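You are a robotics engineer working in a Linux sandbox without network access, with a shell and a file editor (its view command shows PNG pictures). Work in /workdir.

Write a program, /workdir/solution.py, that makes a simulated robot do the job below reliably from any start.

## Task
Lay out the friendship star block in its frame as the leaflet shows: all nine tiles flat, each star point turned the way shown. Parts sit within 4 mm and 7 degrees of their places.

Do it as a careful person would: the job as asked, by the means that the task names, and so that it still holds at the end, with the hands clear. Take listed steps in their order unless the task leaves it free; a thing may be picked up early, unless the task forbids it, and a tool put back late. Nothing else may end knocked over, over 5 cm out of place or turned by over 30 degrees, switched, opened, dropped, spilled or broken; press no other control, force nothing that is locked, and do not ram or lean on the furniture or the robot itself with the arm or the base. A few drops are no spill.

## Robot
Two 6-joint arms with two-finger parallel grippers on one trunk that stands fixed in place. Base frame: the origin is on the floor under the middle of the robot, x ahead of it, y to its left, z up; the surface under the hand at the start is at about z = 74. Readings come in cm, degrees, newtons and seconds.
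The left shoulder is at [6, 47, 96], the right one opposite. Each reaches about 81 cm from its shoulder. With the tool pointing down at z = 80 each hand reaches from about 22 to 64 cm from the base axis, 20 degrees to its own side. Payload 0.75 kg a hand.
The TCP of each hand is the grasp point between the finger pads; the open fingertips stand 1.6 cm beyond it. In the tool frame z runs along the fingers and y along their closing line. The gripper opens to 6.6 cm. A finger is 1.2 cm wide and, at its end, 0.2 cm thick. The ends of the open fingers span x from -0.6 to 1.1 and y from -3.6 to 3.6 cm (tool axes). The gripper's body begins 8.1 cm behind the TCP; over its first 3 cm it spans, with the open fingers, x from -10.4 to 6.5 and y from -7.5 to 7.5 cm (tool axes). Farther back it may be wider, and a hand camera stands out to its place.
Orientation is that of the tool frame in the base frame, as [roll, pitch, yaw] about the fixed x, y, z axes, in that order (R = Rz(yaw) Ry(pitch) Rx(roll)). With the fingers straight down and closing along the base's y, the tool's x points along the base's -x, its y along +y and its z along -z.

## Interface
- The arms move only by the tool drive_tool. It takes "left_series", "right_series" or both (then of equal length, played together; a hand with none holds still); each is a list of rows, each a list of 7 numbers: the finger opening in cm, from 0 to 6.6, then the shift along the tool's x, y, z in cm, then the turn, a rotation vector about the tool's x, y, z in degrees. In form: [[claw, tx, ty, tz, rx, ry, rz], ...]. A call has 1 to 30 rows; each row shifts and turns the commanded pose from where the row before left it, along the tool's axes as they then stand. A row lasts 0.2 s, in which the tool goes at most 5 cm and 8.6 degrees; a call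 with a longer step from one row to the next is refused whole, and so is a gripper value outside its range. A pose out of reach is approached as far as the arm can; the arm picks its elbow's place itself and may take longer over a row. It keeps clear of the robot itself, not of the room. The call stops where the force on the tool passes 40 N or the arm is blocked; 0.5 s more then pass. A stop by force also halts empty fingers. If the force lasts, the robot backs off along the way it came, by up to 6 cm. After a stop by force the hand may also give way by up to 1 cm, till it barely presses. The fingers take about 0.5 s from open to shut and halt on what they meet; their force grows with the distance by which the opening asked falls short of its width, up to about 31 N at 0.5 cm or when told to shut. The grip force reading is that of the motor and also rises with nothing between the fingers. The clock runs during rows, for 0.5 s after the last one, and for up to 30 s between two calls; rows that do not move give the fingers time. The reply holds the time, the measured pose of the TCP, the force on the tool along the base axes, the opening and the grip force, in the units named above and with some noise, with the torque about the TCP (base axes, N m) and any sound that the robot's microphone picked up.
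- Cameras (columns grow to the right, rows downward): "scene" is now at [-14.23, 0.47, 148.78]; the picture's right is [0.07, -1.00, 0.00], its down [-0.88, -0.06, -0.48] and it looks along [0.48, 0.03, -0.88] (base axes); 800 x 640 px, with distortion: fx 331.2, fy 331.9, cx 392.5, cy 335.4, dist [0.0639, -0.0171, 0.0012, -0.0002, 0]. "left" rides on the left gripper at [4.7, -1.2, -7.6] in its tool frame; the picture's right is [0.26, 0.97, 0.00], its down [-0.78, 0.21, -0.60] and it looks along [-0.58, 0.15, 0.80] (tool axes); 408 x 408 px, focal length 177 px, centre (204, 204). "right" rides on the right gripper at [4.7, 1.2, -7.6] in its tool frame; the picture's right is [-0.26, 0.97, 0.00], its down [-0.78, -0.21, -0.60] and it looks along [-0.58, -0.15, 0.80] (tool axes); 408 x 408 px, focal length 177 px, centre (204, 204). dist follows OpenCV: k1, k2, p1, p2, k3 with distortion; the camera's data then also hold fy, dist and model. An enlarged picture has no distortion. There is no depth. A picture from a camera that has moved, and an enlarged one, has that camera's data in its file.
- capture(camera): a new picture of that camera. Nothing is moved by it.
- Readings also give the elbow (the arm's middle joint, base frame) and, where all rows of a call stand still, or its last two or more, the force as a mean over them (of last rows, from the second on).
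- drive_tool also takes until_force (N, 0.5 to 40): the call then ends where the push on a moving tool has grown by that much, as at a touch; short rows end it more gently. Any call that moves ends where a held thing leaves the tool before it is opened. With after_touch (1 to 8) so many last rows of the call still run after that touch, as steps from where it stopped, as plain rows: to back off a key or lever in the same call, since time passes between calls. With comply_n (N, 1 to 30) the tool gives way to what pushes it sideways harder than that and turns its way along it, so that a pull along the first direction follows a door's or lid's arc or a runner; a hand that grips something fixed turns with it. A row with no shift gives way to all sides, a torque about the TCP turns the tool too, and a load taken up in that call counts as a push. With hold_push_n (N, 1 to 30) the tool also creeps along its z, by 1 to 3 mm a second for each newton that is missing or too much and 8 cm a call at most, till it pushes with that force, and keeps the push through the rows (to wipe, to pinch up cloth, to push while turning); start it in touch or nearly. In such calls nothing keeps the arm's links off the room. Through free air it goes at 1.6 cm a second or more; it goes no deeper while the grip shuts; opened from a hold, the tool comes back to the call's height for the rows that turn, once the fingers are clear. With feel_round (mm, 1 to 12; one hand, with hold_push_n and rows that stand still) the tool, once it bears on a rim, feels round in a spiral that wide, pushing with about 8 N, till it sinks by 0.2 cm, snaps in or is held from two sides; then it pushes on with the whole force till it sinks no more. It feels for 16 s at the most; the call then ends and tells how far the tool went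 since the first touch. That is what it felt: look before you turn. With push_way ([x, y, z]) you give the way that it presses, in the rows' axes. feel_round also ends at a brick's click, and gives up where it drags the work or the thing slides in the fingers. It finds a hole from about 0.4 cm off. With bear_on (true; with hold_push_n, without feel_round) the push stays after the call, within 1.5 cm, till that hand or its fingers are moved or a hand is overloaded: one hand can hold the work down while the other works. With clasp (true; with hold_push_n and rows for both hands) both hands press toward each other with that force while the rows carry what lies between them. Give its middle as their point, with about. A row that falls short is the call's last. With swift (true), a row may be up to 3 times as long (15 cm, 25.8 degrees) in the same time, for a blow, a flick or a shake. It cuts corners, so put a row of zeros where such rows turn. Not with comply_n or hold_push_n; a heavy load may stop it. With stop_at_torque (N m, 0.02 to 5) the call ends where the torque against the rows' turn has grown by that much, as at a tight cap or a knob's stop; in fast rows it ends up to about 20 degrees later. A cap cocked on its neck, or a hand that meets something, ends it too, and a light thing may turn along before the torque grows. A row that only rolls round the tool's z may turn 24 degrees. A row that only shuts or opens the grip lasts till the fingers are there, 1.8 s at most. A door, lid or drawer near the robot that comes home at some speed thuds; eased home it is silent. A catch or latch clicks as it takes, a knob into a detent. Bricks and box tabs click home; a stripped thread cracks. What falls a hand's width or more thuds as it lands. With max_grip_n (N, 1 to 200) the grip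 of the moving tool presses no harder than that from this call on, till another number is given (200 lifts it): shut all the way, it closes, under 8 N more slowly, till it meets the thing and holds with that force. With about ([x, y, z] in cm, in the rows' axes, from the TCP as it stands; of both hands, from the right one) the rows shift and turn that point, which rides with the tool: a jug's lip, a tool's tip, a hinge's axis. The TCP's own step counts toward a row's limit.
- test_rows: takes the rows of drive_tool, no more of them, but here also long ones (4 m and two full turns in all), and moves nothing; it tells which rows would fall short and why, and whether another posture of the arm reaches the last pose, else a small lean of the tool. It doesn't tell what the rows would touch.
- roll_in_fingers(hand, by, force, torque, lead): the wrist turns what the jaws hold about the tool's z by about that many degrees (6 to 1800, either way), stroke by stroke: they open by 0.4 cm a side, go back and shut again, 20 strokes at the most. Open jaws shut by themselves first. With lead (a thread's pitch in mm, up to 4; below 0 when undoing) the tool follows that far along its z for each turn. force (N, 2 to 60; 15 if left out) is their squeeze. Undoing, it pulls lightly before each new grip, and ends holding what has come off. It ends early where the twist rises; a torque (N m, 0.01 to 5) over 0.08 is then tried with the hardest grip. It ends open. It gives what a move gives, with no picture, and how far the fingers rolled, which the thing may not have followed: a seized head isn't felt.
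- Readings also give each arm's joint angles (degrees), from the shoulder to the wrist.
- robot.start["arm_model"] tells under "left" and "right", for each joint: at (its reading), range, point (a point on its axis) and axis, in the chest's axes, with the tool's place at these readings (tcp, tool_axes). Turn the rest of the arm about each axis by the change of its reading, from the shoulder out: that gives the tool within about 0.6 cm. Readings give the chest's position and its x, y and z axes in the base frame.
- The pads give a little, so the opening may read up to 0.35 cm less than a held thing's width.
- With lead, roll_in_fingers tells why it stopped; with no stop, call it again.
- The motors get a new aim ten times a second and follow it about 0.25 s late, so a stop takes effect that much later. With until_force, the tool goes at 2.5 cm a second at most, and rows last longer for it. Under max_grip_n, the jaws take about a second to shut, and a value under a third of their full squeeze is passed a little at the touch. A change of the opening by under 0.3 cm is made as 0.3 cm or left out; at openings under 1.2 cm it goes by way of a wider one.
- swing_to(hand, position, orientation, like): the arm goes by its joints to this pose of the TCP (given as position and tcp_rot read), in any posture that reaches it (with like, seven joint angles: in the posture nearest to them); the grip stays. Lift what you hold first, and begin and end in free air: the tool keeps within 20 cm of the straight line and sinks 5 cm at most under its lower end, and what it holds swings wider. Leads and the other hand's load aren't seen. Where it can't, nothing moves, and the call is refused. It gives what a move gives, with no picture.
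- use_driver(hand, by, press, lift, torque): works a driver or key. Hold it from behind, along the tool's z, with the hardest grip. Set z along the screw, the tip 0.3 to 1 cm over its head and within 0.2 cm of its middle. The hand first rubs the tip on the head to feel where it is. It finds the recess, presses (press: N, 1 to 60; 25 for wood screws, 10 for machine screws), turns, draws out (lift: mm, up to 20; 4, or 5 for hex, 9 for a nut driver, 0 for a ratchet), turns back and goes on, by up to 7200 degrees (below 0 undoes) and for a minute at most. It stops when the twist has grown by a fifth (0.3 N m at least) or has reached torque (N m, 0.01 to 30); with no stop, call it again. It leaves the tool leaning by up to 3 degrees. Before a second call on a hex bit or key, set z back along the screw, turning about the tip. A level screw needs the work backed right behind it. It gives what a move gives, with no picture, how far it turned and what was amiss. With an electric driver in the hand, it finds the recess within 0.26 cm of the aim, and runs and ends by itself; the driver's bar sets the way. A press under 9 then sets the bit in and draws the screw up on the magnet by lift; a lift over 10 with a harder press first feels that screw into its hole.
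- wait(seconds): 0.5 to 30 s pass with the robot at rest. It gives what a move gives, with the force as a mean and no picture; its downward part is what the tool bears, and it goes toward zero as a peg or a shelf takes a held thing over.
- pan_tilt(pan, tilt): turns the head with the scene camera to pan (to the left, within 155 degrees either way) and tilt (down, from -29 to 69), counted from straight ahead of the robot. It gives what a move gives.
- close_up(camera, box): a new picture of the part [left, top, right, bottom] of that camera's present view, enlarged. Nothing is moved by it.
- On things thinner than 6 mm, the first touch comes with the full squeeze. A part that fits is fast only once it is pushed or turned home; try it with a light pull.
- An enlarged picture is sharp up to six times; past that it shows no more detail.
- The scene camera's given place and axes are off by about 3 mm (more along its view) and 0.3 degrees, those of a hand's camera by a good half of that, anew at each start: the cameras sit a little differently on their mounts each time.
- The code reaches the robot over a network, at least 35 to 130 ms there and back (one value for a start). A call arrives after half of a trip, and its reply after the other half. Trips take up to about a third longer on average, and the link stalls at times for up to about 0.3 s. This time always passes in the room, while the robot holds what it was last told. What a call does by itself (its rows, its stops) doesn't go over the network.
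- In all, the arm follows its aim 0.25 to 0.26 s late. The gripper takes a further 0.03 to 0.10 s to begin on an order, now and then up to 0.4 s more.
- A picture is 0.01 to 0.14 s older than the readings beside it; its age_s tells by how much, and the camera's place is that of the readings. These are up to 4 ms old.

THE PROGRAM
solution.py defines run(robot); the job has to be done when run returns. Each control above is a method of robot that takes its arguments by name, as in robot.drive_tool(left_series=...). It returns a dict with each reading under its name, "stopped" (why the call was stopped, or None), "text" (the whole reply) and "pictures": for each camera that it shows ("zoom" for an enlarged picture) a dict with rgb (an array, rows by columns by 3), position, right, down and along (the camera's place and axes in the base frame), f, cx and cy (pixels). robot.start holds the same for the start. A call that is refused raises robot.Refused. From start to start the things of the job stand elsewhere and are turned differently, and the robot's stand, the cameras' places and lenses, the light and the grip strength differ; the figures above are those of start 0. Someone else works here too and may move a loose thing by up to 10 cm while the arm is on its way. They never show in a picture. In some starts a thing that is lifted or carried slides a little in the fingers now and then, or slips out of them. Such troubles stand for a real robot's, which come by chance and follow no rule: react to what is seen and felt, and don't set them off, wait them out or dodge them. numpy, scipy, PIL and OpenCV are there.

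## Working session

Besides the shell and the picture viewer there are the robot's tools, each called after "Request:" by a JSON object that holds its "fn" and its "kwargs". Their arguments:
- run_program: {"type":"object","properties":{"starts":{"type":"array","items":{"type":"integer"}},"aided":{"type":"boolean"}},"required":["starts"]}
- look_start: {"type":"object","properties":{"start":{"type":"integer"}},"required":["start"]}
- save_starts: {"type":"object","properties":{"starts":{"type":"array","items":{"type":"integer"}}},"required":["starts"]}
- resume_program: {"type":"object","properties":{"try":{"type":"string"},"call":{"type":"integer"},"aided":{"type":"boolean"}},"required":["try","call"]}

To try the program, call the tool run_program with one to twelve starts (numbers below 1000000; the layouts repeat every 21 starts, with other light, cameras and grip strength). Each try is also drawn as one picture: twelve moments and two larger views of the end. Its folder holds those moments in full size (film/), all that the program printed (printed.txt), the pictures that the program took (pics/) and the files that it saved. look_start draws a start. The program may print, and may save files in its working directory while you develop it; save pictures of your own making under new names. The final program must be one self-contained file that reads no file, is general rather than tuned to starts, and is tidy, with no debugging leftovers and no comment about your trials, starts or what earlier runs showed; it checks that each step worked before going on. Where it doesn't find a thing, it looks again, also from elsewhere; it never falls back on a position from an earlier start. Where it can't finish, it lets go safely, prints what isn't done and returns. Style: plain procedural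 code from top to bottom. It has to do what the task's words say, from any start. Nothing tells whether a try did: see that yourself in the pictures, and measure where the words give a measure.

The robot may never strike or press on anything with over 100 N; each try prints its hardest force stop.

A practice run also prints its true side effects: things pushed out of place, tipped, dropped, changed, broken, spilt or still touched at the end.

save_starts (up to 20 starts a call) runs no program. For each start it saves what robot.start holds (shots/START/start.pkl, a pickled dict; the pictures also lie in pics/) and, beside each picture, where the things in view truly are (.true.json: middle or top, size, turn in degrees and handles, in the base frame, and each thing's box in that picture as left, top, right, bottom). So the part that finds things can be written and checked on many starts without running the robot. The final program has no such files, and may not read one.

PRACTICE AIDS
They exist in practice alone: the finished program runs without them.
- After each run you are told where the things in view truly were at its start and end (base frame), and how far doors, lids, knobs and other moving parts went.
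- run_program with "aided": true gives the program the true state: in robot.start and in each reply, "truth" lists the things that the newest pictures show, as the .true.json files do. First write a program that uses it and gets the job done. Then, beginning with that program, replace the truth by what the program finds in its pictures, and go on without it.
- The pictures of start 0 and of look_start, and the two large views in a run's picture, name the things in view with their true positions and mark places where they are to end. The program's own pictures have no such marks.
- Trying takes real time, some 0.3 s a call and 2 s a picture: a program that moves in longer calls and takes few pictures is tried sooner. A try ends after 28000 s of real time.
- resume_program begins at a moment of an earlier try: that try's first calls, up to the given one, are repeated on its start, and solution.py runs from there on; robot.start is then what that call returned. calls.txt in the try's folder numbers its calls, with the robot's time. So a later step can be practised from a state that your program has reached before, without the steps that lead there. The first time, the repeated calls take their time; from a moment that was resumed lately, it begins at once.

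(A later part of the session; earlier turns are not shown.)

```bash
cd /workdir && cat final.sh && sh final.sh; wc -l solution.py; awk 'length>120' solution.py; python dev/unused.py; grep -n "DEV\|LOG\|dbg\|dev_\|truth" solution.py
```

```text
cd /workdir && cat dev/p1_arm.py dev/p2_see.py dev/p3_job.py | grep -v '# DEV' > solution.py && python -c "import solution" && python -m pyflakes solution.py 2>&1 | head
python3.13: No module named pyflakes
1188 solution.py
unused top ['run']
top_edges unused {'eye'} undefined set()
calibrate unused {'x', 'eye'} undefined set()
see_held unused {'x'} undefined set()
key only set? box; key only set? default; key only set? indices; key only set? keepdims; key only set? key; key only set? like; key only set? mode; key only set? order; key only set? orientation; key only set? pan; key only set? return_predecessors; key only set? size; key only set? tilt; 23:BIAS = np.array([.45, .6, .6, 2.5, 2.5, 2.5])       # how far a joint's reading may be from the truth
```

```bash
cd /workdir && sed -n 1,330p solution.py
```

```text
"""Lay out the friendship star block in its frame. Units are cm and degrees, in the robot's base frame."""
import cv2
import numpy as np
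from scipy.linalg import block_diag
from scipy.ndimage import gaussian_filter1d, map_coordinates, maximum_filter1d
from scipy.sparse.csgraph import dijkstra
from scipy.spatial.distance import pdist

TABLE = 74.0                    # height of the table top
LEAFLET = 69                    # the leaflet shows behind this x
KINDS = 'centre', 'point', 'corner'
TILE, THICK = 5.08, 1.6         # side and thickness of a tile
FLOOR = 0.8                     # height of the frame's floor over the table
OUTER, INNER = 10.6, 7.78       # half the frame's outer and inner side
RIM = 1.6                       # height of the frame's rim over the table
CHAMFER = .27                   # width of the rim's bevels
ROUND = .25                     # radius of a tile's rounded edges
TIP = 1.6                       # the fingertips stand this far beyond the TCP
OPEN = 6.6
JOINTS = [0, 1, 3, 4, 5, 6]     # the readings that belong to real joints
SAG = np.array([0, -1.2, -.5, 0, .05, -.1])         # a joint's command less its reading, from the arm's weight ...
DRAG = np.array([.28, .78, .5, .2, .15, .35])       # ... and from friction, along its motion
BIAS = np.array([.45, .6, .6, 2.5, 2.5, 2.5])       # how far a joint's reading may be from the truth
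ROLLS = 0, -4, 4, -8, 8, -12, 12                    # the biases of the wrist's roll that a first look tries
FADE = 8                        # the higher, the longer a learnt bias of the joints is kept
TRUST = dict(rim=.4, shaded=.15, lit=1, dark=1)     # the weight of an edge point, by kind of edge
PACKED = INNER - TILE / 2       # how far from the frame's middle a tile lies that touches the rim
REACH = 58                      # how far from its shoulder an arm works with the fingers straight down
CARRY = TABLE + 5.6             # height of a carried tile's top
DEPTH = .66                     # how far the fingertips go down the sides of a tile that is to be laid
FIRM = 1.1                      # ... and of one that is only moved
FINGERS = np.array([[x, y, 0] for x in (-.7, .7) for y in (-3.7, -3, 3, 3.7)])      # where open fingers need room
# Grips as cost, lean of the tool, setback from the middle, skew and cant, each reaching farther than the last.
STYLES = [(0, 0, 0, 0, 0), (.6, 10, 0, 0, 0), (1.2, 20, .5, 0, 0), (1.8, 30, .8, 0, 0), (2.4, 36, 1, 4, 0),
          (3, 42, 1.2, 8, 0), (4, 44, 1.3, 12, 4), (5, 46, 1.5, 13, 7)]
YAWS = range(-45, 45, 5)        # how a tile may be turned, and how a stray one may lean
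LEANS = [[x, y, 0] for x in range(-30, 31, 10) for y in range(-30, 31, 10) if np.hypot(x, y) < 33]
HEAD_ANGLES = [(0, 48), (-8, 44), (8, 52), (0, 40)]
LOOK_FROM = np.array([[0, 0, 0], [-2, 1.5, 2], [-2, -2, 4], [0, 0, 1.5]])           # shifts for a second look
STEPS, TROUBLES = 99, 20        # the program gives up after so many steps, or so many failed ones
UP = np.array([0, 0, 1.])
TRIALS = np.vstack([np.zeros(12), np.random.default_rng(0).normal(size=(5000, 12))])   # steps that a fit tries


class Trouble(Exception):
    """A step did not work: let go, look at the table again and plan anew."""


# ---------------------------------------------------------------- geometry

def turn(vector):
    return cv2.Rodrigues(np.radians(np.array(vector, float)))[0]


def turn_vector(R):
    return np.degrees(cv2.Rodrigues(R)[0].ravel())


def spin(yaw):
    return turn([0, 0, yaw])


def yaw_of(R):
    return np.degrees(np.arctan2(R[1, 0] - R[0, 1], R[0, 0] + R[1, 1]))


def wrap(angle, period=360):
    return (angle + period / 2) % period - period / 2


def norm(v):
    return np.linalg.norm(v, axis=-1)


def tilt_of(R):
    return np.degrees(np.arccos(min(R[2, 2], 1)))


def at_height(p, z):
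    return np.array([p[0], p[1], z])


def compose(a, b):
    """A pose is a position and a rotation matrix. This gives b, told in a's axes, in the base frame."""
    return a[0] + a[1] @ b[0], a[1] @ b[1]


def local(pose, points):
    return (points - pose[0]) @ pose[1]


def relative(a, b):
    return local(a, b[0]), a[1].T @ b[1]


def from_middle(pose, points):
    """How far points are from the middle of a square thing, along the farther of its two axes."""
    return abs(local(pose, points))[..., :2].max(-1)


# ---------------------------------------------------------------- the arms

def make_arm(start, hand):
    """The arm's model and state.

    q are the read joints, cmd the commanded ones, bias is true less read, and proven is the bias after the last step
    that worked."""
    model = start['arm_model'][hand]
    chest, axes = np.array(start['chest position']), np.array(start['chest axes']).T
    joint_axes = np.array(model['axis'], float)[JOINTS] @ axes.T
    points = np.array(model['point'])[JOINTS] @ axes.T + chest
    arm = dict(hand=hand, side=1 if hand == 'left' else -1, at=np.array(model['at'])[JOINTS], points=points,
               axes=joint_axes / norm(joint_axes)[:, None], shoulder=points[0, :2], tcp=axes @ model['tcp'] + chest,
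               tool=turn(turn_vector(axes @ np.array(model['tool_axes']).T @ turn([90, 0, 0]))) @ turn([-90, 0, 0]),
               bias=np.zeros(6), proven=np.zeros(6), cov=np.diag(BIAS) ** 2,
               cmd=None, trim=0, opening=OPEN, held=None, mounts=[])
    note(arm, start)
    arm['seen_at'] = arm['q']
    calibrate(arm, start['pictures'][hand])
    return arm


def forward(arm, q):
    """Position, orientation and Jacobian (per degree) of the TCP."""
    R, t, axes, points = np.eye(3), np.zeros(3), [], []
    for axis, point, angle in zip(arm['axes'], arm['points'], q - arm['at']):
        axes.append(R @ axis)
        points.append(R @ point + t)
        R = R @ turn(axis * angle)
        t = points[-1] - R @ point
    p = R @ arm['tcp'] + t
    return p, R @ arm['tool'], np.vstack([np.radians(np.cross(axes, p - points)).T, np.transpose(axes)])


def inverse(arm, p, R, q):
    """The joints near q that give the TCP this pose, or come nearest to it."""
    for _ in range(40):
        p0, R0, J = forward(arm, q)
        error = np.r_[p - p0, turn_vector(R @ R0.T)]
        step = np.linalg.solve(J.T @ J + (1e-5 + .005 * norm(error)) * np.eye(6), J.T @ error)
        q = q + step / max(1, abs(step).max() / 15)
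        if abs(step).max() < 1e-3:
            break
    return q


def note(arm, reply):
    """Take over the readings; the position is read more finely than the joints, so it refines them."""
    q = np.array(reply[arm['hand'] + '_joint angles'])[JOINTS]
    p, _, J = forward(arm, q)
    J = J[:3]
    arm['q'] = q + np.linalg.solve(J.T @ J + .03 * np.eye(6), J.T @ (reply[arm['hand'] + '_position'] - p))
    arm['width'] = reply[arm['hand'] + '_grip_width']


def tool(arm):
    """Where the fingertips' middle truly is, and the tool's orientation."""
    p, R, _ = forward(arm, arm['q'] + arm['bias'])
    return p + TIP * R[:, 2], R


def bearing(arm, p):
    return np.degrees(np.arctan2(p[1] - arm['shoulder'][1], p[0] - arm['shoulder'][0]))


def reach(arm, p):
    return norm(np.asarray(p)[..., :2] - arm['shoulder'])


def down(yaw):
    """The tool pointing down; at yaw 0 it closes along y and its camera looks ahead."""
    return spin(yaw) @ np.diag([-1., 1, -1])


def joints_for(arm, tip, R):
    """Joint readings, elbow up and wrist unflipped, at which the fingertips are truly at this pose."""
    heading = bearing(arm, tip)
    roll = wrap(heading - yaw_of(R @ down(0)))
    seed = np.array([-arm['side'] * heading, 40, 50, 0, 70, -arm['side'] * roll])
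    return inverse(arm, tip - TIP * R[:, 2], R, seed) - arm['bias']


def drive(robot, arm, commands, opening):
    """Send joint commands as rows. After a stop the command is unknown, so it is set anew above the place."""
    rows, last = [], arm['cmd']
    p, R, _ = forward(arm, last)
    for command in commands:
        p1, R1, _ = forward(arm, command)
        parts = int(max(norm(p1 - p) / 4.5, norm(turn_vector(R.T @ R1)) / 8)) + 1
        for k in range(1, parts + 1):
            p1, R1, _ = forward(arm, last + (command - last) * k / parts)
            rows.append([float(v) for v in (opening, *R.T @ (p1 - p), *turn_vector(R.T @ R1))])
            p, R = p1, R1
        last = command
    arm['cmd'], arm['opening'] = last, opening
    for k in range(0, len(rows), 30):
        reply = robot.drive_tool(**{arm['hand'] + '_series': rows[k:k + 30]})
        note(arm, reply)
        if reply['stopped']:
            opening = opening if arm['held'] is not None else min(arm['width'] + 1, OPEN)
            lift = tool(arm)[1].T @ UP * 1.5
            rows = [[float(opening), 0, 0, 0, 0, 0, 0]] * 3 + [[float(opening), *lift.tolist(), 0, 0, 0]] * 4
            note(arm, robot.drive_tool(**{arm['hand'] + '_series': rows}))
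            arm['cmd'] = arm['q'] + SAG
            swing(robot, arm, *tool(arm))
            raise Trouble('a move was stopped: %s' % reply['stopped'])


def swing(robot, arm, tip, R):
    """Go through free air by the joints; this also makes the commanded pose known."""
    q = joints_for(arm, tip, R)
    p, R, _ = forward(arm, q)
    angles = np.degrees([np.arctan2(R[2, 1], R[2, 2]), -np.arcsin(R[2, 0]), np.arctan2(R[1, 0], R[0, 0])])
    note(arm, robot.swing_to(hand=arm['hand'], position=p.tolist(), orientation=angles.tolist(),
                             like=np.insert(q, 2, 0).tolist()))
    arm['cmd'] = q


def move(robot, arm, poses, step=4, opening=None):
    """Take the fingertips along straight lines through the poses, leading each joint by its sag and friction."""
    def load(tip):
        return np.array([1, .2 + reach(arm, tip) / 60, 1, 1, 1, 1])

    q, tip0, commands = arm['q'], tool(arm)[0], []
    lead = np.clip(((arm['cmd'] - q) / load(tip0) - SAG) / DRAG, -1, 1)
    for tip, R in poses:
        tip = tip + arm['trim'] * UP
        q0, q1 = q, joints_for(arm, tip, R)
        parts = int(max(norm(tip - tip0) / step, abs(q1[5] - q0[5] - q1[0] + q0[0]) / 7)) + 1
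        for k in np.arange(1, parts + 1) / parts:
            guess = q0 + (q1 - q0) * k + arm['bias']
            Rk = forward(arm, guess)[1]
            qk = inverse(arm, tip0 + (tip - tip0) * k - TIP * Rk[:, 2], Rk, guess) - arm['bias']
            lead = np.clip(lead + (qk - q) / .15, -1, 1)
            commands.append(qk + load(tip0 + (tip - tip0) * k) * (SAG + DRAG * lead))
            q = qk
        tip0 = tip
    drive(robot, arm, commands, arm['opening'] if opening is None else opening)


def sink(robot, arm, by):
    """Go a little farther down, with all joints led as they are."""
    arm['trim'] -= by
    drive(robot, arm, [arm['cmd'] - by * np.linalg.inv(forward(arm, arm['q'])[2])[:, 2]], arm['opening'])


def grip(robot, arm, opening):
    drive(robot, arm, [arm['cmd']] * 3, opening)


def park(robot, arm):
    """Put the hand beside the table, out of the scene camera's and the other arm's way, and set its command anew."""
    tip, R = tool(arm)
    home = np.array([30, 55 * arm['side'], TABLE + 24])
    if arm['cmd'] is not None:
        if norm(tip - home) < 5:
            return
        inward = arm['shoulder'] + (tip[:2] - arm['shoulder']) * min(1, 52 / reach(arm, tip))
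        move(robot, arm, [(at_height(inward, max(tip[2], TABLE + 12)), R), (home, down(0))], opening=OPEN)
    swing(robot, arm, home, down(0))


# ---------------------------------------------------------------- pictures

def make_view(picture):
    """A picture with its camera, which has six unknowns, and with maps that fall at the edges of things."""
    red, green, blue = cv2.split(cv2.GaussianBlur(picture['rgb'].astype(np.float32), (0, 0), .7) + 10)
    left, _, right = np.linalg.svd(np.array([picture['right'], picture['down'], picture['along']]).T)
    c, R = np.array(picture['position'], float), left @ right
    return dict(f=picture['f'], middle=np.array([picture['cx'], picture['cy']]) - .5, seen=np.ones_like(red),
                camera=lambda x: (c + R @ x[:3], R), cov=np.diag([.1, .1, 1.2, 1, 1, 1]) ** 2,
                level=green, green=np.log(green / red), wood=[red / np.sqrt(green * blue)], dark=[-blue], rim=[-blue],
                lit=[green + np.maximum(green - red, 0) / 2], shaded=[green, -.7 * green, green - red])


def project(view, camera, points):
    d = (points - camera[0]) @ camera[1]
    return view['middle'] + view['f'] * d[..., :2] / np.maximum(d[..., 2:], 1e-3)


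def sample(image, pixels, outside='nearest'):
    return map_coordinates(image, [pixels[..., 1], pixels[..., 0]], order=1, mode=outside)


def moved(pose, x):
    return pose[0] + x[:3], turn(x[3:6]) @ pose[1]


def square(half, z):
    """The four sides of a level square, anticlockwise, as pairs of end points; half and z may differ by side."""
    return np.array([np.array([[h, -.85 * h, height], [h, .85 * h, height]]) @ spin(90 * k).T
                     for k, (h, height) in enumerate(np.broadcast(half, z * np.ones(4)))])


def top_edges(eye):
    """The middle of the rounded border of a tile's top; a tile's origin is the middle of its top."""
    return square(TILE / 2 - .3 * ROUND, -.3 * ROUND)


def tile_edges(eye):
    """A tile's edges from near by: round its top, and along the foot of the sides that show."""
    slant = np.arctan2(TILE / 2 - np.array([eye[0], eye[1], -eye[0], -eye[1]]), eye[2])
    top = np.where(slant > 0, slant, .6)
    foot = square(TILE / 2 - ROUND * (1 - np.cos(slant)), ROUND * (1 + np.sin(slant)) - THICK)
    return np.vstack([square(TILE / 2 - ROUND * (1 - np.cos(top)), ROUND * (np.sin(top) - 1)), foot[slant < -.16]])


def rim_edges(eye):
    """The outer, then the inner outline of the frame's chamfered rim; the frame's origin is on the table."""
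    across = np.array([[eye[0]], [eye[1]], [-eye[0]], [-eye[1]]])
    outer = np.array([[OUTER, 0], [OUTER, RIM - CHAMFER], [OUTER - CHAMFER, RIM]])
    inner = np.array([[INNER, FLOOR], [INNER, RIM - CHAMFER], [INNER + CHAMFER, RIM]])
    outer = outer[np.argmax((outer[:, 0] - across) / (eye[2] - outer[:, 1]), 1)]
    inner = inner[np.argmin((inner[:, 0] - across) / (eye[2] - inner[:, 1]), 1)]
    return np.vstack([square(*outer.T), square(*inner.T)[:, ::-1]])


def finger_edges(width, back):
    """The outline of the two fingers in the tool frame, from their tips to so far back."""
    tips, slopes = np.array([[.82, .19, 1.45], [.075, -.124, 1.45]]), np.array([[.154, .639, -1], [-.359, .096, -1]])
    outer, inner = np.stack([tips + .3 * slopes, tips + back * slopes], 1) + [0, width / 2, 0]
    return np.array([outer[::-1], inner, outer * [1, -1, 1], inner[::-1] * [1, -1, 1]])


def find_squares(view, feature, middle, extent, half, yaws, count=1, lean=np.eye(3)):
    """The best matching squares of a plane that stand out in a map, as (score, pose), by their four edges."""
    cell = .12 if half < 5 else .3
    xs, ys = (np.arange(-e - 1.5 * half, e + 1.5 * half, cell) for e in extent)
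    grid = np.stack(np.broadcast_arrays(xs[:, None], ys, 0), -1) @ lean.T + middle
    pixels = project(view, view['camera'](np.zeros(6)), grid)
```

```bash
cd /workdir && sed -n 330,760p solution.py
```

```text
    pixels = project(view, view['camera'](np.zeros(6)), grid)
    gx, gy = np.gradient(cv2.GaussianBlur(np.log(sample(view[feature][0], pixels)), (0, 0), 1.2))
    seen = cv2.erode(sample(view['seen'], pixels, 'constant'), np.ones((3, 3)))
    size = int(1.5 * half / cell)
    kx, ky = np.mgrid[-size:size + 1, -size:size + 1] * cell
    best, best_yaw = np.zeros_like(gx), np.zeros_like(gx)
    for yaw in yaws:
        score = 0
        for k in range(4):
            nx, ny = (float(v) for v in spin(yaw + 90 * k)[:2, 0])
            edge = np.tanh(np.maximum(-gx * nx - gy * ny - abs(gx * ny - gy * nx), 0) / .02)
            line = np.maximum(1 - abs(kx * nx + ky * ny - half) / cell, 0) * (abs(kx * ny - ky * nx) < .85 * half)
            score += cv2.filter2D(edge * seen + .3 * (1 - seen), -1, line / line.sum() / 4)
        best_yaw[score > best] = yaw
        best = np.maximum(best, score)
    best *= (abs(xs[:, None]) <= extent[0]) & (abs(ys) <= extent[1])
    found = []
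    while len(found) < count and best.max() > .25:
        i = np.unravel_index(best.argmax(), best.shape)
        found.append((best[i], (grid[i], lean @ spin(best_yaw[i]))))
        best[norm(grid - grid[i]) < 1.3 * half] = 0
    return found


def scan_edges(view, feature, edges, eye, x, radius):
    """How steeply a map falls across a model's edges, within a radius of where they are expected.

    Returns the offsets in pixels, the fall and the visibility by edge point and offset, how x shifts the points,
    and the number of edges."""
    camera = eye(x)
    starts, ends = edges(camera[0]).transpose(1, 0, 2)
    count = int(np.clip(3 * norm(ends - starts).max(), 18, 50))
    points = np.linspace(starts, ends, count, axis=1).reshape(-1, 3)
    pixels = project(view, camera, points)
    along = project(view, camera, points + .001 * np.repeat(ends - starts, count, 0)) - pixels
    along /= norm(along)[:, None] + 1e-12
    across = along[:, ::-1] * [-1, 1]
    offsets = np.arange(-radius - 1, radius + 1.1, .5)
    scan = pixels[:, None] + offsets[:, None] * across[:, None]
    profiles = np.mean([[sample(m, scan + k * along[:, None]) for m in view[feature]] for k in (-1.5, 0, 1.5)], 0)
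    seen = sample(view['seen'], scan, 'constant') > .99
    level = sample(view['level'], scan)[:, abs(offsets) < 4].mean(1, keepdims=True)
    fall = np.max(-np.gradient(profiles, .5, axis=2), 0) * seen / level
    if feature == 'rim':
        inside, outside = (sample(view['wood'][0], scan + k * across[:, None]) for k in (-4, 3))
        fall *= np.clip(np.log(inside / outside) / .1 - .3, 0, 1)
    J = np.array([((project(view, eye(x + d), points) - pixels) * across).sum(1) for d in 1e-3 * np.eye(12)]).T * 1e3
    return offsets, fall, seen, J * seen.any(1)[:, None], len(starts)


def fit(view, feature, edges, pose, spread, slide=np.zeros(3), steep=0):
    """Fit a thing's pose (within its spread and along a slide) and the camera's six unknowns to a picture's edges.

    Returns the pose, the camera's unknowns, their covariance and the share of each edge that met so steep a fall."""
    def eye(x):
        (c, Rc), (p, R) = view['camera'](x[6:]), moved(pose, x)
        return R.T @ (c - p), R.T @ Rc

    cov = block_diag(np.diag(spread) ** 2, view['cov'])
    cov[:3, :3] += np.outer(slide, slide)
    prior, root = np.linalg.inv(cov), np.linalg.cholesky(cov)
    x = np.zeros(12)
    for scale, radius, blur in (1.3, 45, 5), (.4, 20, 2), (.13, 8, 1):
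        offsets, fall, _, J, _ = scan_edges(view, feature, edges, eye, x, radius)
        response = gaussian_filter1d(maximum_filter1d(np.tanh(np.maximum(fall, 0) / .05), 2 * blur + 1), blur)
        steps = scale * TRIALS @ root.T
        columns = np.clip((steps @ J.T - offsets[0]) * 2 + .5, 0, len(offsets) - 1).astype(int)
        score = response[np.arange(len(J)), columns].mean(1) - .002 * ((x + steps) @ prior * (x + steps)).sum(1)
        x = x + steps[score.argmax()]
    for radius in 5, 3, 2, 2:
        offsets, fall, seen, J, sides = scan_edges(view, feature, edges, eye, x, radius)
        peak = (fall[:, 1:-1] >= np.maximum(fall[:, :-2], fall[:, 2:])) & seen[:, :-2] & seen[:, 2:]
        i = np.argmax(fall[:, 1:-1] * peak * np.exp(-(offsets[1:-1] / radius) ** 2), 1) + 1
        a, b, c = (fall[np.arange(len(i)), i + k] for k in (-1, 0, 1))
        hits = offsets[i] + .25 * np.clip((a - c) / np.minimum(a - 2 * b + c, -1e-9), -2, 2)
        good = peak[np.arange(len(i)), i - 1] & (b > .012)
        x0 = x
        for _ in range(5):
            miss = J @ (x - x0) - hits
            weight = TRUST[feature] * good * np.tanh(b / .04) / (1 + (miss / (.4 * radius)) ** 2) ** 2
            information = prior + J.T @ (J * weight[:, None])
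            x = x - np.linalg.solve(information, J.T @ (weight * miss) + prior @ x)
    matched = (good & (abs(miss) < 1) & (b > steep)).reshape(sides, -1).sum(1)
    shares = matched / np.maximum(seen[:, len(offsets) // 2].reshape(sides, -1).sum(1), len(J) / sides / 3)
    return moved(pose, x), x[6:], np.linalg.inv(information)[6:, 6:], shares


def green_sides(view, pose):
    """Which of the four triangles of a tile's top, one at each side, are green."""
    patch = np.array([[x, x * y, 0] for x in np.linspace(1, 2, 7) for y in np.linspace(-.55, .55, 9)])
    points = np.array([patch @ spin(90 * k).T for k in range(4)]) @ pose[1].T + pose[0]
    return np.median(sample(view['green'], project(view, view['camera'](np.zeros(6)), points)), 1) > .2


def name_tile(view, pose):
    """A tile's kind and pose; a star point's pose is turned so that its green corner lies at +x, +y."""
    green = green_sides(view, pose)
    for k in range(4):
        if np.roll(green, -k).tolist() == [True, True, False, False]:
            return dict(kind='point', pose=(pose[0], pose[1] @ spin(90 * k)))
    return dict(kind={0: 'corner', 4: 'centre'}.get(green.sum()), pose=pose)


def zoom(robot, job, points):
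    """An enlarged view of the scene camera that holds the points; its place is shifted to agree with the hands."""
    scene = job['scene']
    pixels = project(scene, scene['camera'](np.zeros(6)), np.array(points, float))
    size = np.array(scene['seen'].shape[::-1])
    half = size * min(max(np.ptp(pixels, axis=0) / size), 1) / 2
    middle = np.clip((pixels.max(0) + pixels.min(0)) / 2, half, size - half)
    box = np.r_[middle - half, middle + half].round().astype(int).tolist()
    picture = robot.close_up(camera='scene', box=box)['pictures']['zoom']
    return make_view(dict(picture, position=picture['position'] + job['shift']))


def star_twist(view):
    """+1 if the points of the leaflet's star lean anticlockwise, -1 if clockwise, None if no star is seen."""
    mask = cv2.morphologyEx((view['green'] > .15).astype(np.uint8), cv2.MORPH_CLOSE, np.ones((3, 3)))
    _, labels, stats, _ = cv2.connectedComponentsWithStats(mask)
    scores = {1: 0, -1: 0}
    for label in np.flatnonzero(stats[1:, cv2.CC_STAT_AREA] > 300) + 1:
        points = np.argwhere(labels == label)
        points = points - points.mean(0)
        x, y = .553 * np.linalg.solve(np.linalg.cholesky(np.cov(points.T)), points.T)
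        area = len(points) * .553 ** 2 / np.sqrt(np.linalg.det(np.cov(points.T)))
        for twist in scores:
            for angle in np.radians(np.arange(0, 90, 2)):
                z = (x + 1j * twist * y) * np.exp(1j * angle)
                z = np.abs(z) * np.exp(1j * wrap(np.angle(z), np.pi / 2))
                both = area * np.mean((z.imag < .5) & (z.imag > z.real - 1))
                scores[twist] = max(scores[twist], both / (area + 3 - both))
    twist = max(scores, key=scores.get)
    return twist if scores[twist] > max(.75, scores[-twist] + .04) else None


def hide(view, camera, points):
    """Mark the part of a picture that a convex body covers."""
    hull = cv2.convexHull(project(view, camera, points.reshape(-1, 3)).round().astype(np.int32))
    cv2.fillConvexPoly(view['seen'], hull, 0)
    cv2.polylines(view['seen'], [hull], True, 0, 7)


def hide_tile(view, camera, pose, half):
    corners = np.array([[x, y, z] for x in (-half, half) for y in (-half, half) for z in (0, -THICK)])
    hide(view, camera, corners @ pose[1].T + pose[0])


def calibrate(arm, picture):
    """Find from the open fingers' outline how the hand camera truly sits on its mount; the surest fit so far counts."""
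    view = make_view(picture)
    (c, Rc), (p, R, _) = view['camera'](np.zeros(6)), forward(arm, arm['q'])
    given = R.T @ (c - p), R.T @ Rc
    view['camera'] = lambda x: given
    (off, _), _, _, shares = fit(view, 'dark', lambda eye: finger_edges(arm['width'], 3), (np.zeros(3), np.eye(3)),
                                 [.25, .2, .35, .2, .2, .2])
    arm['mounts'] += [(.45, given), (shares.min() - off @ off / 2, (given[0] - off, given[1]))]
    arm['mount'] = max(arm['mounts'], key=lambda option: option[0])[1]


def hand_view(arm, picture):
    """A hand camera's picture without the fingers; the camera's unknowns are changes of the joints' bias."""
    def camera(x):
        p, R, _ = forward(arm, arm['q'] + arm['bias'] + x)
        return p + R @ arm['mount'][0], R @ arm['mount'][1]

    if arm['opening'] == OPEN:
        calibrate(arm, picture)
    cov = arm['cov'] + np.diag([.1, .1, .1, .15, .15, .15] + .004 * abs(arm['q'] - arm['seen_at'])) ** 2
    fading = cov @ np.linalg.inv(cov + FADE * np.diag(BIAS) ** 2)
    arm.update(bias=arm['bias'] - fading @ arm['bias'], cov=cov - fading @ cov, seen_at=arm['q'])
    view = dict(make_view(picture), camera=camera, cov=arm['cov'])
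    for finger in finger_edges(arm['width'], 6.5).reshape(2, 4, 3):
        hide(view, arm['mount'], np.vstack([finger, finger + [0, 0, .3]]))
    return view


# ---------------------------------------------------------------- finding things

def aim_head(robot, attempt):
    """Turn the head to the next of its angles and give the scene camera's view."""
    pan, tilt = HEAD_ANGLES[attempt % len(HEAD_ANGLES)]
    robot.pan_tilt(pan=pan, tilt=tilt)
    return make_view(robot.capture(camera='scene')['pictures']['scene'])


def read_leaflet(robot, job):
    """Which way the leaflet turns the star's points."""
    for attempt in range(len(HEAD_ANGLES)):
        job['scene'] = aim_head(robot, attempt)
        twist = star_twist(zoom(robot, job, [[72, 32, TABLE], [72, -42, TABLE], [90, 0, TABLE + 24]]))
        if twist:
            return twist
    raise Trouble('the star on the leaflet is not seen')


def find_frame(view, middle, extent, yaws):
    """The frame's pose in a scene view, or None. Its known size also corrects the view's camera."""
    for _, (p, R) in find_squares(view, 'wood', at_height(middle, TABLE + 1), extent, OUTER, yaws):
        pose, x, _, shares = fit(view, 'rim', lambda eye: rim_edges(eye)[:4], (at_height(p, TABLE), R),
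                                 [.4, .4, .01, .01, .01, 1.5])
        if shares.mean() > .5:
            camera = view['camera'](x)
            view['camera'] = lambda x: camera
            return pose


def sighted(tile, z):
    """Where a tile's top is on the scene camera's line of sight, if it lies at this height."""
    ray = tile['pose'][0] - tile['eye']
    return tile['eye'] + ray * (z - tile['eye'][2]) / ray[2]


def make_tile(view, frame, pose, score):
    """A tile from a scene view: kind, pose, and whether it rests on the table, on the frame's floor or askew."""
    (p, R), camera = pose, view['camera'](np.zeros(6))
    light = np.median(sample(view['lit'][0], project(view, camera, square(1.5, 0) @ R.T + p)))
    tile = dict(name_tile(view, pose), rest='askew', eye=camera[0], score=score, light=light)
    on_table, on_floor = sighted(tile, TABLE + THICK), sighted(tile, TABLE + FLOOR + THICK)
    level = spin(yaw_of(tile['pose'][1]))
    if tilt_of(R) < 5 and from_middle(frame, on_table) > OUTER + 2:
        tile.update(rest='table', pose=(on_table, level))
    elif tilt_of(R) < 3.3 and from_middle(frame, on_floor) < PACKED + .25:
        tile.update(rest='floor', pose=(on_floor, level))
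    return tile


def find_tiles(view, frame, middle, extent):
    """The tiles in a scene view, without the faint squares that are printed on the leaflet."""
    tiles, eye = [], view['camera'](np.zeros(6))[0]
    for score, pose in find_squares(view, 'lit', middle, extent, TILE / 2 - .1, YAWS, 11):
        if score > (.55 if pose[0][0] < LEAFLET else .85):
            pose, _, _, shares = fit(view, 'lit', top_edges, pose, [.25, .25, .01, 7, 7, 3], .02 * (pose[0] - eye))
            if shares.mean() > .6:
                tiles.append(make_tile(view, frame, pose, score))
    return tiles


def full_set(tiles):
    """Whether these are one centre, four star points and four corners."""
    return [[t['kind'] for t in tiles].count(kind) for kind in KINDS] == [1, 4, 4]


def same(tile, other):
    """Whether a tile just seen is another one, lying as it did."""
    p, R = other['pose']
    return (tile['kind'] == other['kind'] and norm(sighted(tile, p[2]) - p) < .9
            and abs(wrap(yaw_of(R.T @ tile['pose'][1]), 90)) < 9)


def find_stray(robot, job, place, known):
    """Look closely round a place for the tile that the known ones lack, and give it in a list if it is there.

    It may lean steeply, or lie on the others."""
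    def new(tiles):
        return sorted((t for t in tiles if full_set(known + [t]) and not any(same(t, other) for other in known)),
                      key=lambda t: -t['score'])

    view = zoom(robot, job, square(13, 0).reshape(-1, 3) + place)
    eye, rough, fitted = view['camera'](np.zeros(6))[0], [], []
    for lean in LEANS:
        squares = find_squares(view, 'lit', at_height(place, TABLE + 3), (7, 7), TILE / 2 - .1, YAWS, 3, turn(lean))
        rough += [dict(name_tile(view, pose), eye=eye, score=score) for score, pose in squares]
    for tile in new(rough)[:10]:
        slide = .01 * (tile['pose'][0] - eye)
        pose, _, _, shares = fit(view, 'shaded', tile_edges, tile['pose'], [.2, .2, .01, 4, 4, 3], slide)
        fitted.append(make_tile(view, job['frame'], pose, (tile['score'] + shares.sum() / max(len(shares), 5)) / 2))
    return [t for t in new(fitted) if t['score'] > .66][:1]


def settle(job, tile):
    """Slide a tile along its line of sight till it rests on what lies under it."""
    underside = np.mgrid[-2:3, -2:3, -1:0].reshape(3, -1).T * [1.1, 1.1, THICK] @ tile['pose'][1].T
    for z in TABLE + THICK + np.arange(0, 3, .05):
        points = underside + sighted(tile, z)
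        if (points[:, 2] > ground(job, points, tile, -.3) - .05).all():
            break
    if tile['rest'] == 'askew' or z > tile['pose'][0][2] + .5:
        tile.update(rest='askew', pose=(sighted(tile, z), tile['pose'][1]))


def survey(robot, job):
    """Find the frame and the tiles with the scene camera, from other head angles too if any is missing.

    Where the tile last carried has come to lie on others and hides them, those are taken as they lay before."""
    for attempt in range(len(HEAD_ANGLES)):
        if attempt:
            job['scene'] = aim_head(robot, attempt)
        wide = zoom(robot, job, [[x, y, TABLE] for x in (22, 80) for y in (-60, 60)])
        rough = find_frame(wide, (50, 0), (24, 36), job['yaw'] + np.arange(-45, 45, 3))
        if rough is None:
            continue
        near = zoom(robot, job, square(17, 0).reshape(-1, 3) + rough[0])
        frame = find_frame(near, rough[0], (1, 1), [yaw_of(rough[1])])
        if frame is None:
            continue
        outside = find_tiles(wide, frame, np.array([50, 0, TABLE + THICK]), (28, 58))
        inside = find_tiles(near, frame, frame[0] + (FLOOR + THICK) * UP, (13, 13))
        light = max([t['light'] for t in outside + inside], default=0)
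        inside = [t for t in inside if t['light'] > .72 * light and from_middle(frame, t['pose'][0]) < OUTER + 2]
        outside = [t for t in outside if from_middle(frame, t['pose'][0]) > OUTER
                   and all(norm(sighted(u, t['pose'][0][2]) - t['pose'][0]) > 3 for u in inside)]
        tiles, known = sorted(inside + outside, key=lambda t: -t['score'])[:9], job['untouched']
        job.update(frame=frame, yaw=yaw_of(frame[1]), tiles=tiles)
        askew = [t for t in tiles if t['rest'] == 'askew']
        apart = [t['pose'][0][:2] for t in tiles if t['rest'] != 'askew' or len(askew) > 1]
        if full_set(tiles) and pdist(apart).min() > TILE - .3:
            for tile in askew:
                tile.update(*find_stray(robot, job, tile['pose'][0], [t for t in tiles if t is not tile]))
                settle(job, tile)
            return
        if attempt and known:
            changed = [t for t in tiles if not any(same(t, other) for other in known)]
            hidden = sorted(known, key=lambda other: max([t['score'] for t in tiles if same(t, other)], default=0))
            strays = [t for other in changed[:2] + hidden[:2] for t in find_stray(robot, job, other['pose'][0], known)]
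            if strays:
                job['tiles'] = known + [max(strays, key=lambda t: t['score'])]
                return settle(job, job['tiles'][-1])
    raise Trouble('the frame and nine tiles are not all seen')


def look(robot, arm):
    picture = robot.capture(camera=arm['hand'])['pictures'][arm['hand']]
    return hand_view(arm, picture)


def match(view, thing, ways, roll):
    """Fit a thing in a hand camera's view, from a start with the wrist's bias changed by this roll.

    Returns a score, whether the thing is there, its pose, the change of the bias and the bias's covariance."""
    change = roll * np.eye(6)[5]
    rolled = dict(view, camera=lambda x: view['camera'](x + change), seen=view['seen'].copy())
    if thing['kind'] == 'frame':
        for tile in thing['tiles']:
            hide_tile(rolled, rolled['camera'](np.zeros(6)), tile['pose'], 2.9)
        pose, x, cov, shares = fit(rolled, 'rim', rim_edges, thing['pose'], [.8, .8, .01, .01, .01, 1.2])
        there = ways(shares[0::2].max(), shares[1::2].max()) > .65
    else:
        spread = [.9, .9, .4, 5, 5, 4] if thing['rest'] == 'askew' else [.9, .9, .01, .01, .01, 1.5]
        pose, x, cov, shares = fit(rolled, 'shaded', tile_edges, thing['pose'], spread, steep=.03)
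        shares = shares[:4]
        there = shares.mean() > .61 and np.sort(shares)[1] > .52 and norm(pose[0] - thing['pose'][0]) < 2.5
    surprise = abs(roll) / 2 + x @ np.linalg.solve(view['cov'], x) + 2 * norm(pose[0] - thing['pose'][0]) ** 2
    return there + shares.mean() - surprise / 60, there, pose, x + change, cov


def see(arm, view, thing, ways=min):
    """Correct a thing's pose, and the arm's bias with it, from a hand camera's view. Tells whether it was there.

    The frame has to show edges that run both ways, or with ways=max at least one way."""
    rolls = ROLLS if arm['cov'][5, 5] > (BIAS[5] / 1.5) ** 2 else [0]
    _, there, pose, change, cov = max((match(view, thing, ways, roll) for roll in rolls), key=lambda m: m[0])
    if there:
        thing['pose'], arm['bias'], arm['cov'] = pose, arm['bias'] + change, cov
    return there


def see_held(arm, view):
    """Correct the pose of the tile in the fingers, where it may have slid, and mask it in the view."""
    camera = arm['mount'][0] - TIP * UP, arm['mount'][1]
    pose, _, _, shares = fit(dict(view, camera=lambda x: camera), 'shaded', tile_edges, arm['held'],
                             [.3, .05, .2, .3, 1, .3])
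    there = np.sort(shares)[-3:].mean() > .75
    if there:
        arm['held'] = pose
    hide_tile(view, camera, arm['held'], 2.55)
    return there


def frame_of(job):
    return dict(kind='frame', pose=job['frame'], tiles=job['tiles'])


# ---------------------------------------------------------------- choosing grips and places

def ground(job, points, without=None, margin=.3):
    """The height of whatever lies under each point."""
    away = from_middle(job['frame'], points)
    z = TABLE + np.select([away < INNER - margin, away < OUTER + margin], [FLOOR, RIM])
    for tile in job['tiles']:
        if tile is not without:
            p, R = tile['pose']
            top = p[2] - (points - p)[:, :2] @ R[:2, 2] / R[2, 2]
            over = from_middle(tile['pose'], np.c_[points[:, :2], top]) < TILE / 2 + margin
            z = np.where(over, np.maximum(z, top), z)
    return z


def reachable(arm, pose, slack=0):
    """Whether the fingertips reach a pose with the joints well within their limits, or so many degrees nearer."""
    q = joints_for(arm, *pose)
    p, R, _ = forward(arm, q + arm['bias'])
    return bool(norm(p + TIP * R[:, 2] - pose[0]) < .05 and max(q[1] - 69, 16 - q[4], abs(q[5]) - 165) < slack)


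def grips(arm, job, thing, handles, depth, styles):
    """Possible grips as (cost, pose of the fingertips on the thing), the best first.

    A handle is a pose on the thing's top across whose y the fingers can close."""
    found = []
    for handle in handles:
        place = compose(thing['pose'], handle)
        under = ground(job, FINGERS @ place[1].T + place[0], thing)
        room = ((FINGERS @ place[1].T + place[0])[:, 2] - under).min() - .1
        off = wrap(bearing(arm, place[0]) - yaw_of(place[1]))
        for cost, lean, back, skew, cant in styles:
            deep = min(room, 1.25 if lean else depth)
            if deep < .35 or lean and abs(off) > 60 or back and thing['kind'] != 'frame' and handle[0].any():
                continue
            R = spin(np.clip(off, -skew, skew)) @ turn([cant * np.sign(off), 0, 0]) @ turn([0, -lean, 0]) @ down(0)
            rise = np.sin(np.radians(lean)) + 3.4 * np.sin(np.radians(cant))
            pose = compose(handle, (np.array([.25 - back, 0, rise - deep]), R))
            if reachable(arm, compose(thing['pose'], pose)):
                cramped = 10 * max(depth - room, 0) + .3 * (room < 1)
                found.append((cost + cramped + abs(off) / 200 + norm(handle[0][:2]) / 4, pose))
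                break
    return sorted(found, key=lambda option: option[0])


def tile_handles():
    return [(spin(90 * k) @ [x, 0, 0], spin(90 * k)) for k in range(4) for x in (0, -1.2, 1.2)]


def rim_handles():
    return [(spin(90 * k) @ [x, (OUTER + INNER) / 2, RIM], spin(90 * k + flip))
            for k in range(4) for x in (-6, -3, 0, 3, 6) for flip in (0, 180)]


def gap_to_frames(frames, points):
    """The distance of each point from the nearest of these frames."""
    return np.min([norm(np.maximum(abs(local(f, points))[..., :2] - OUTER, 0)) for f in frames], 0)
```

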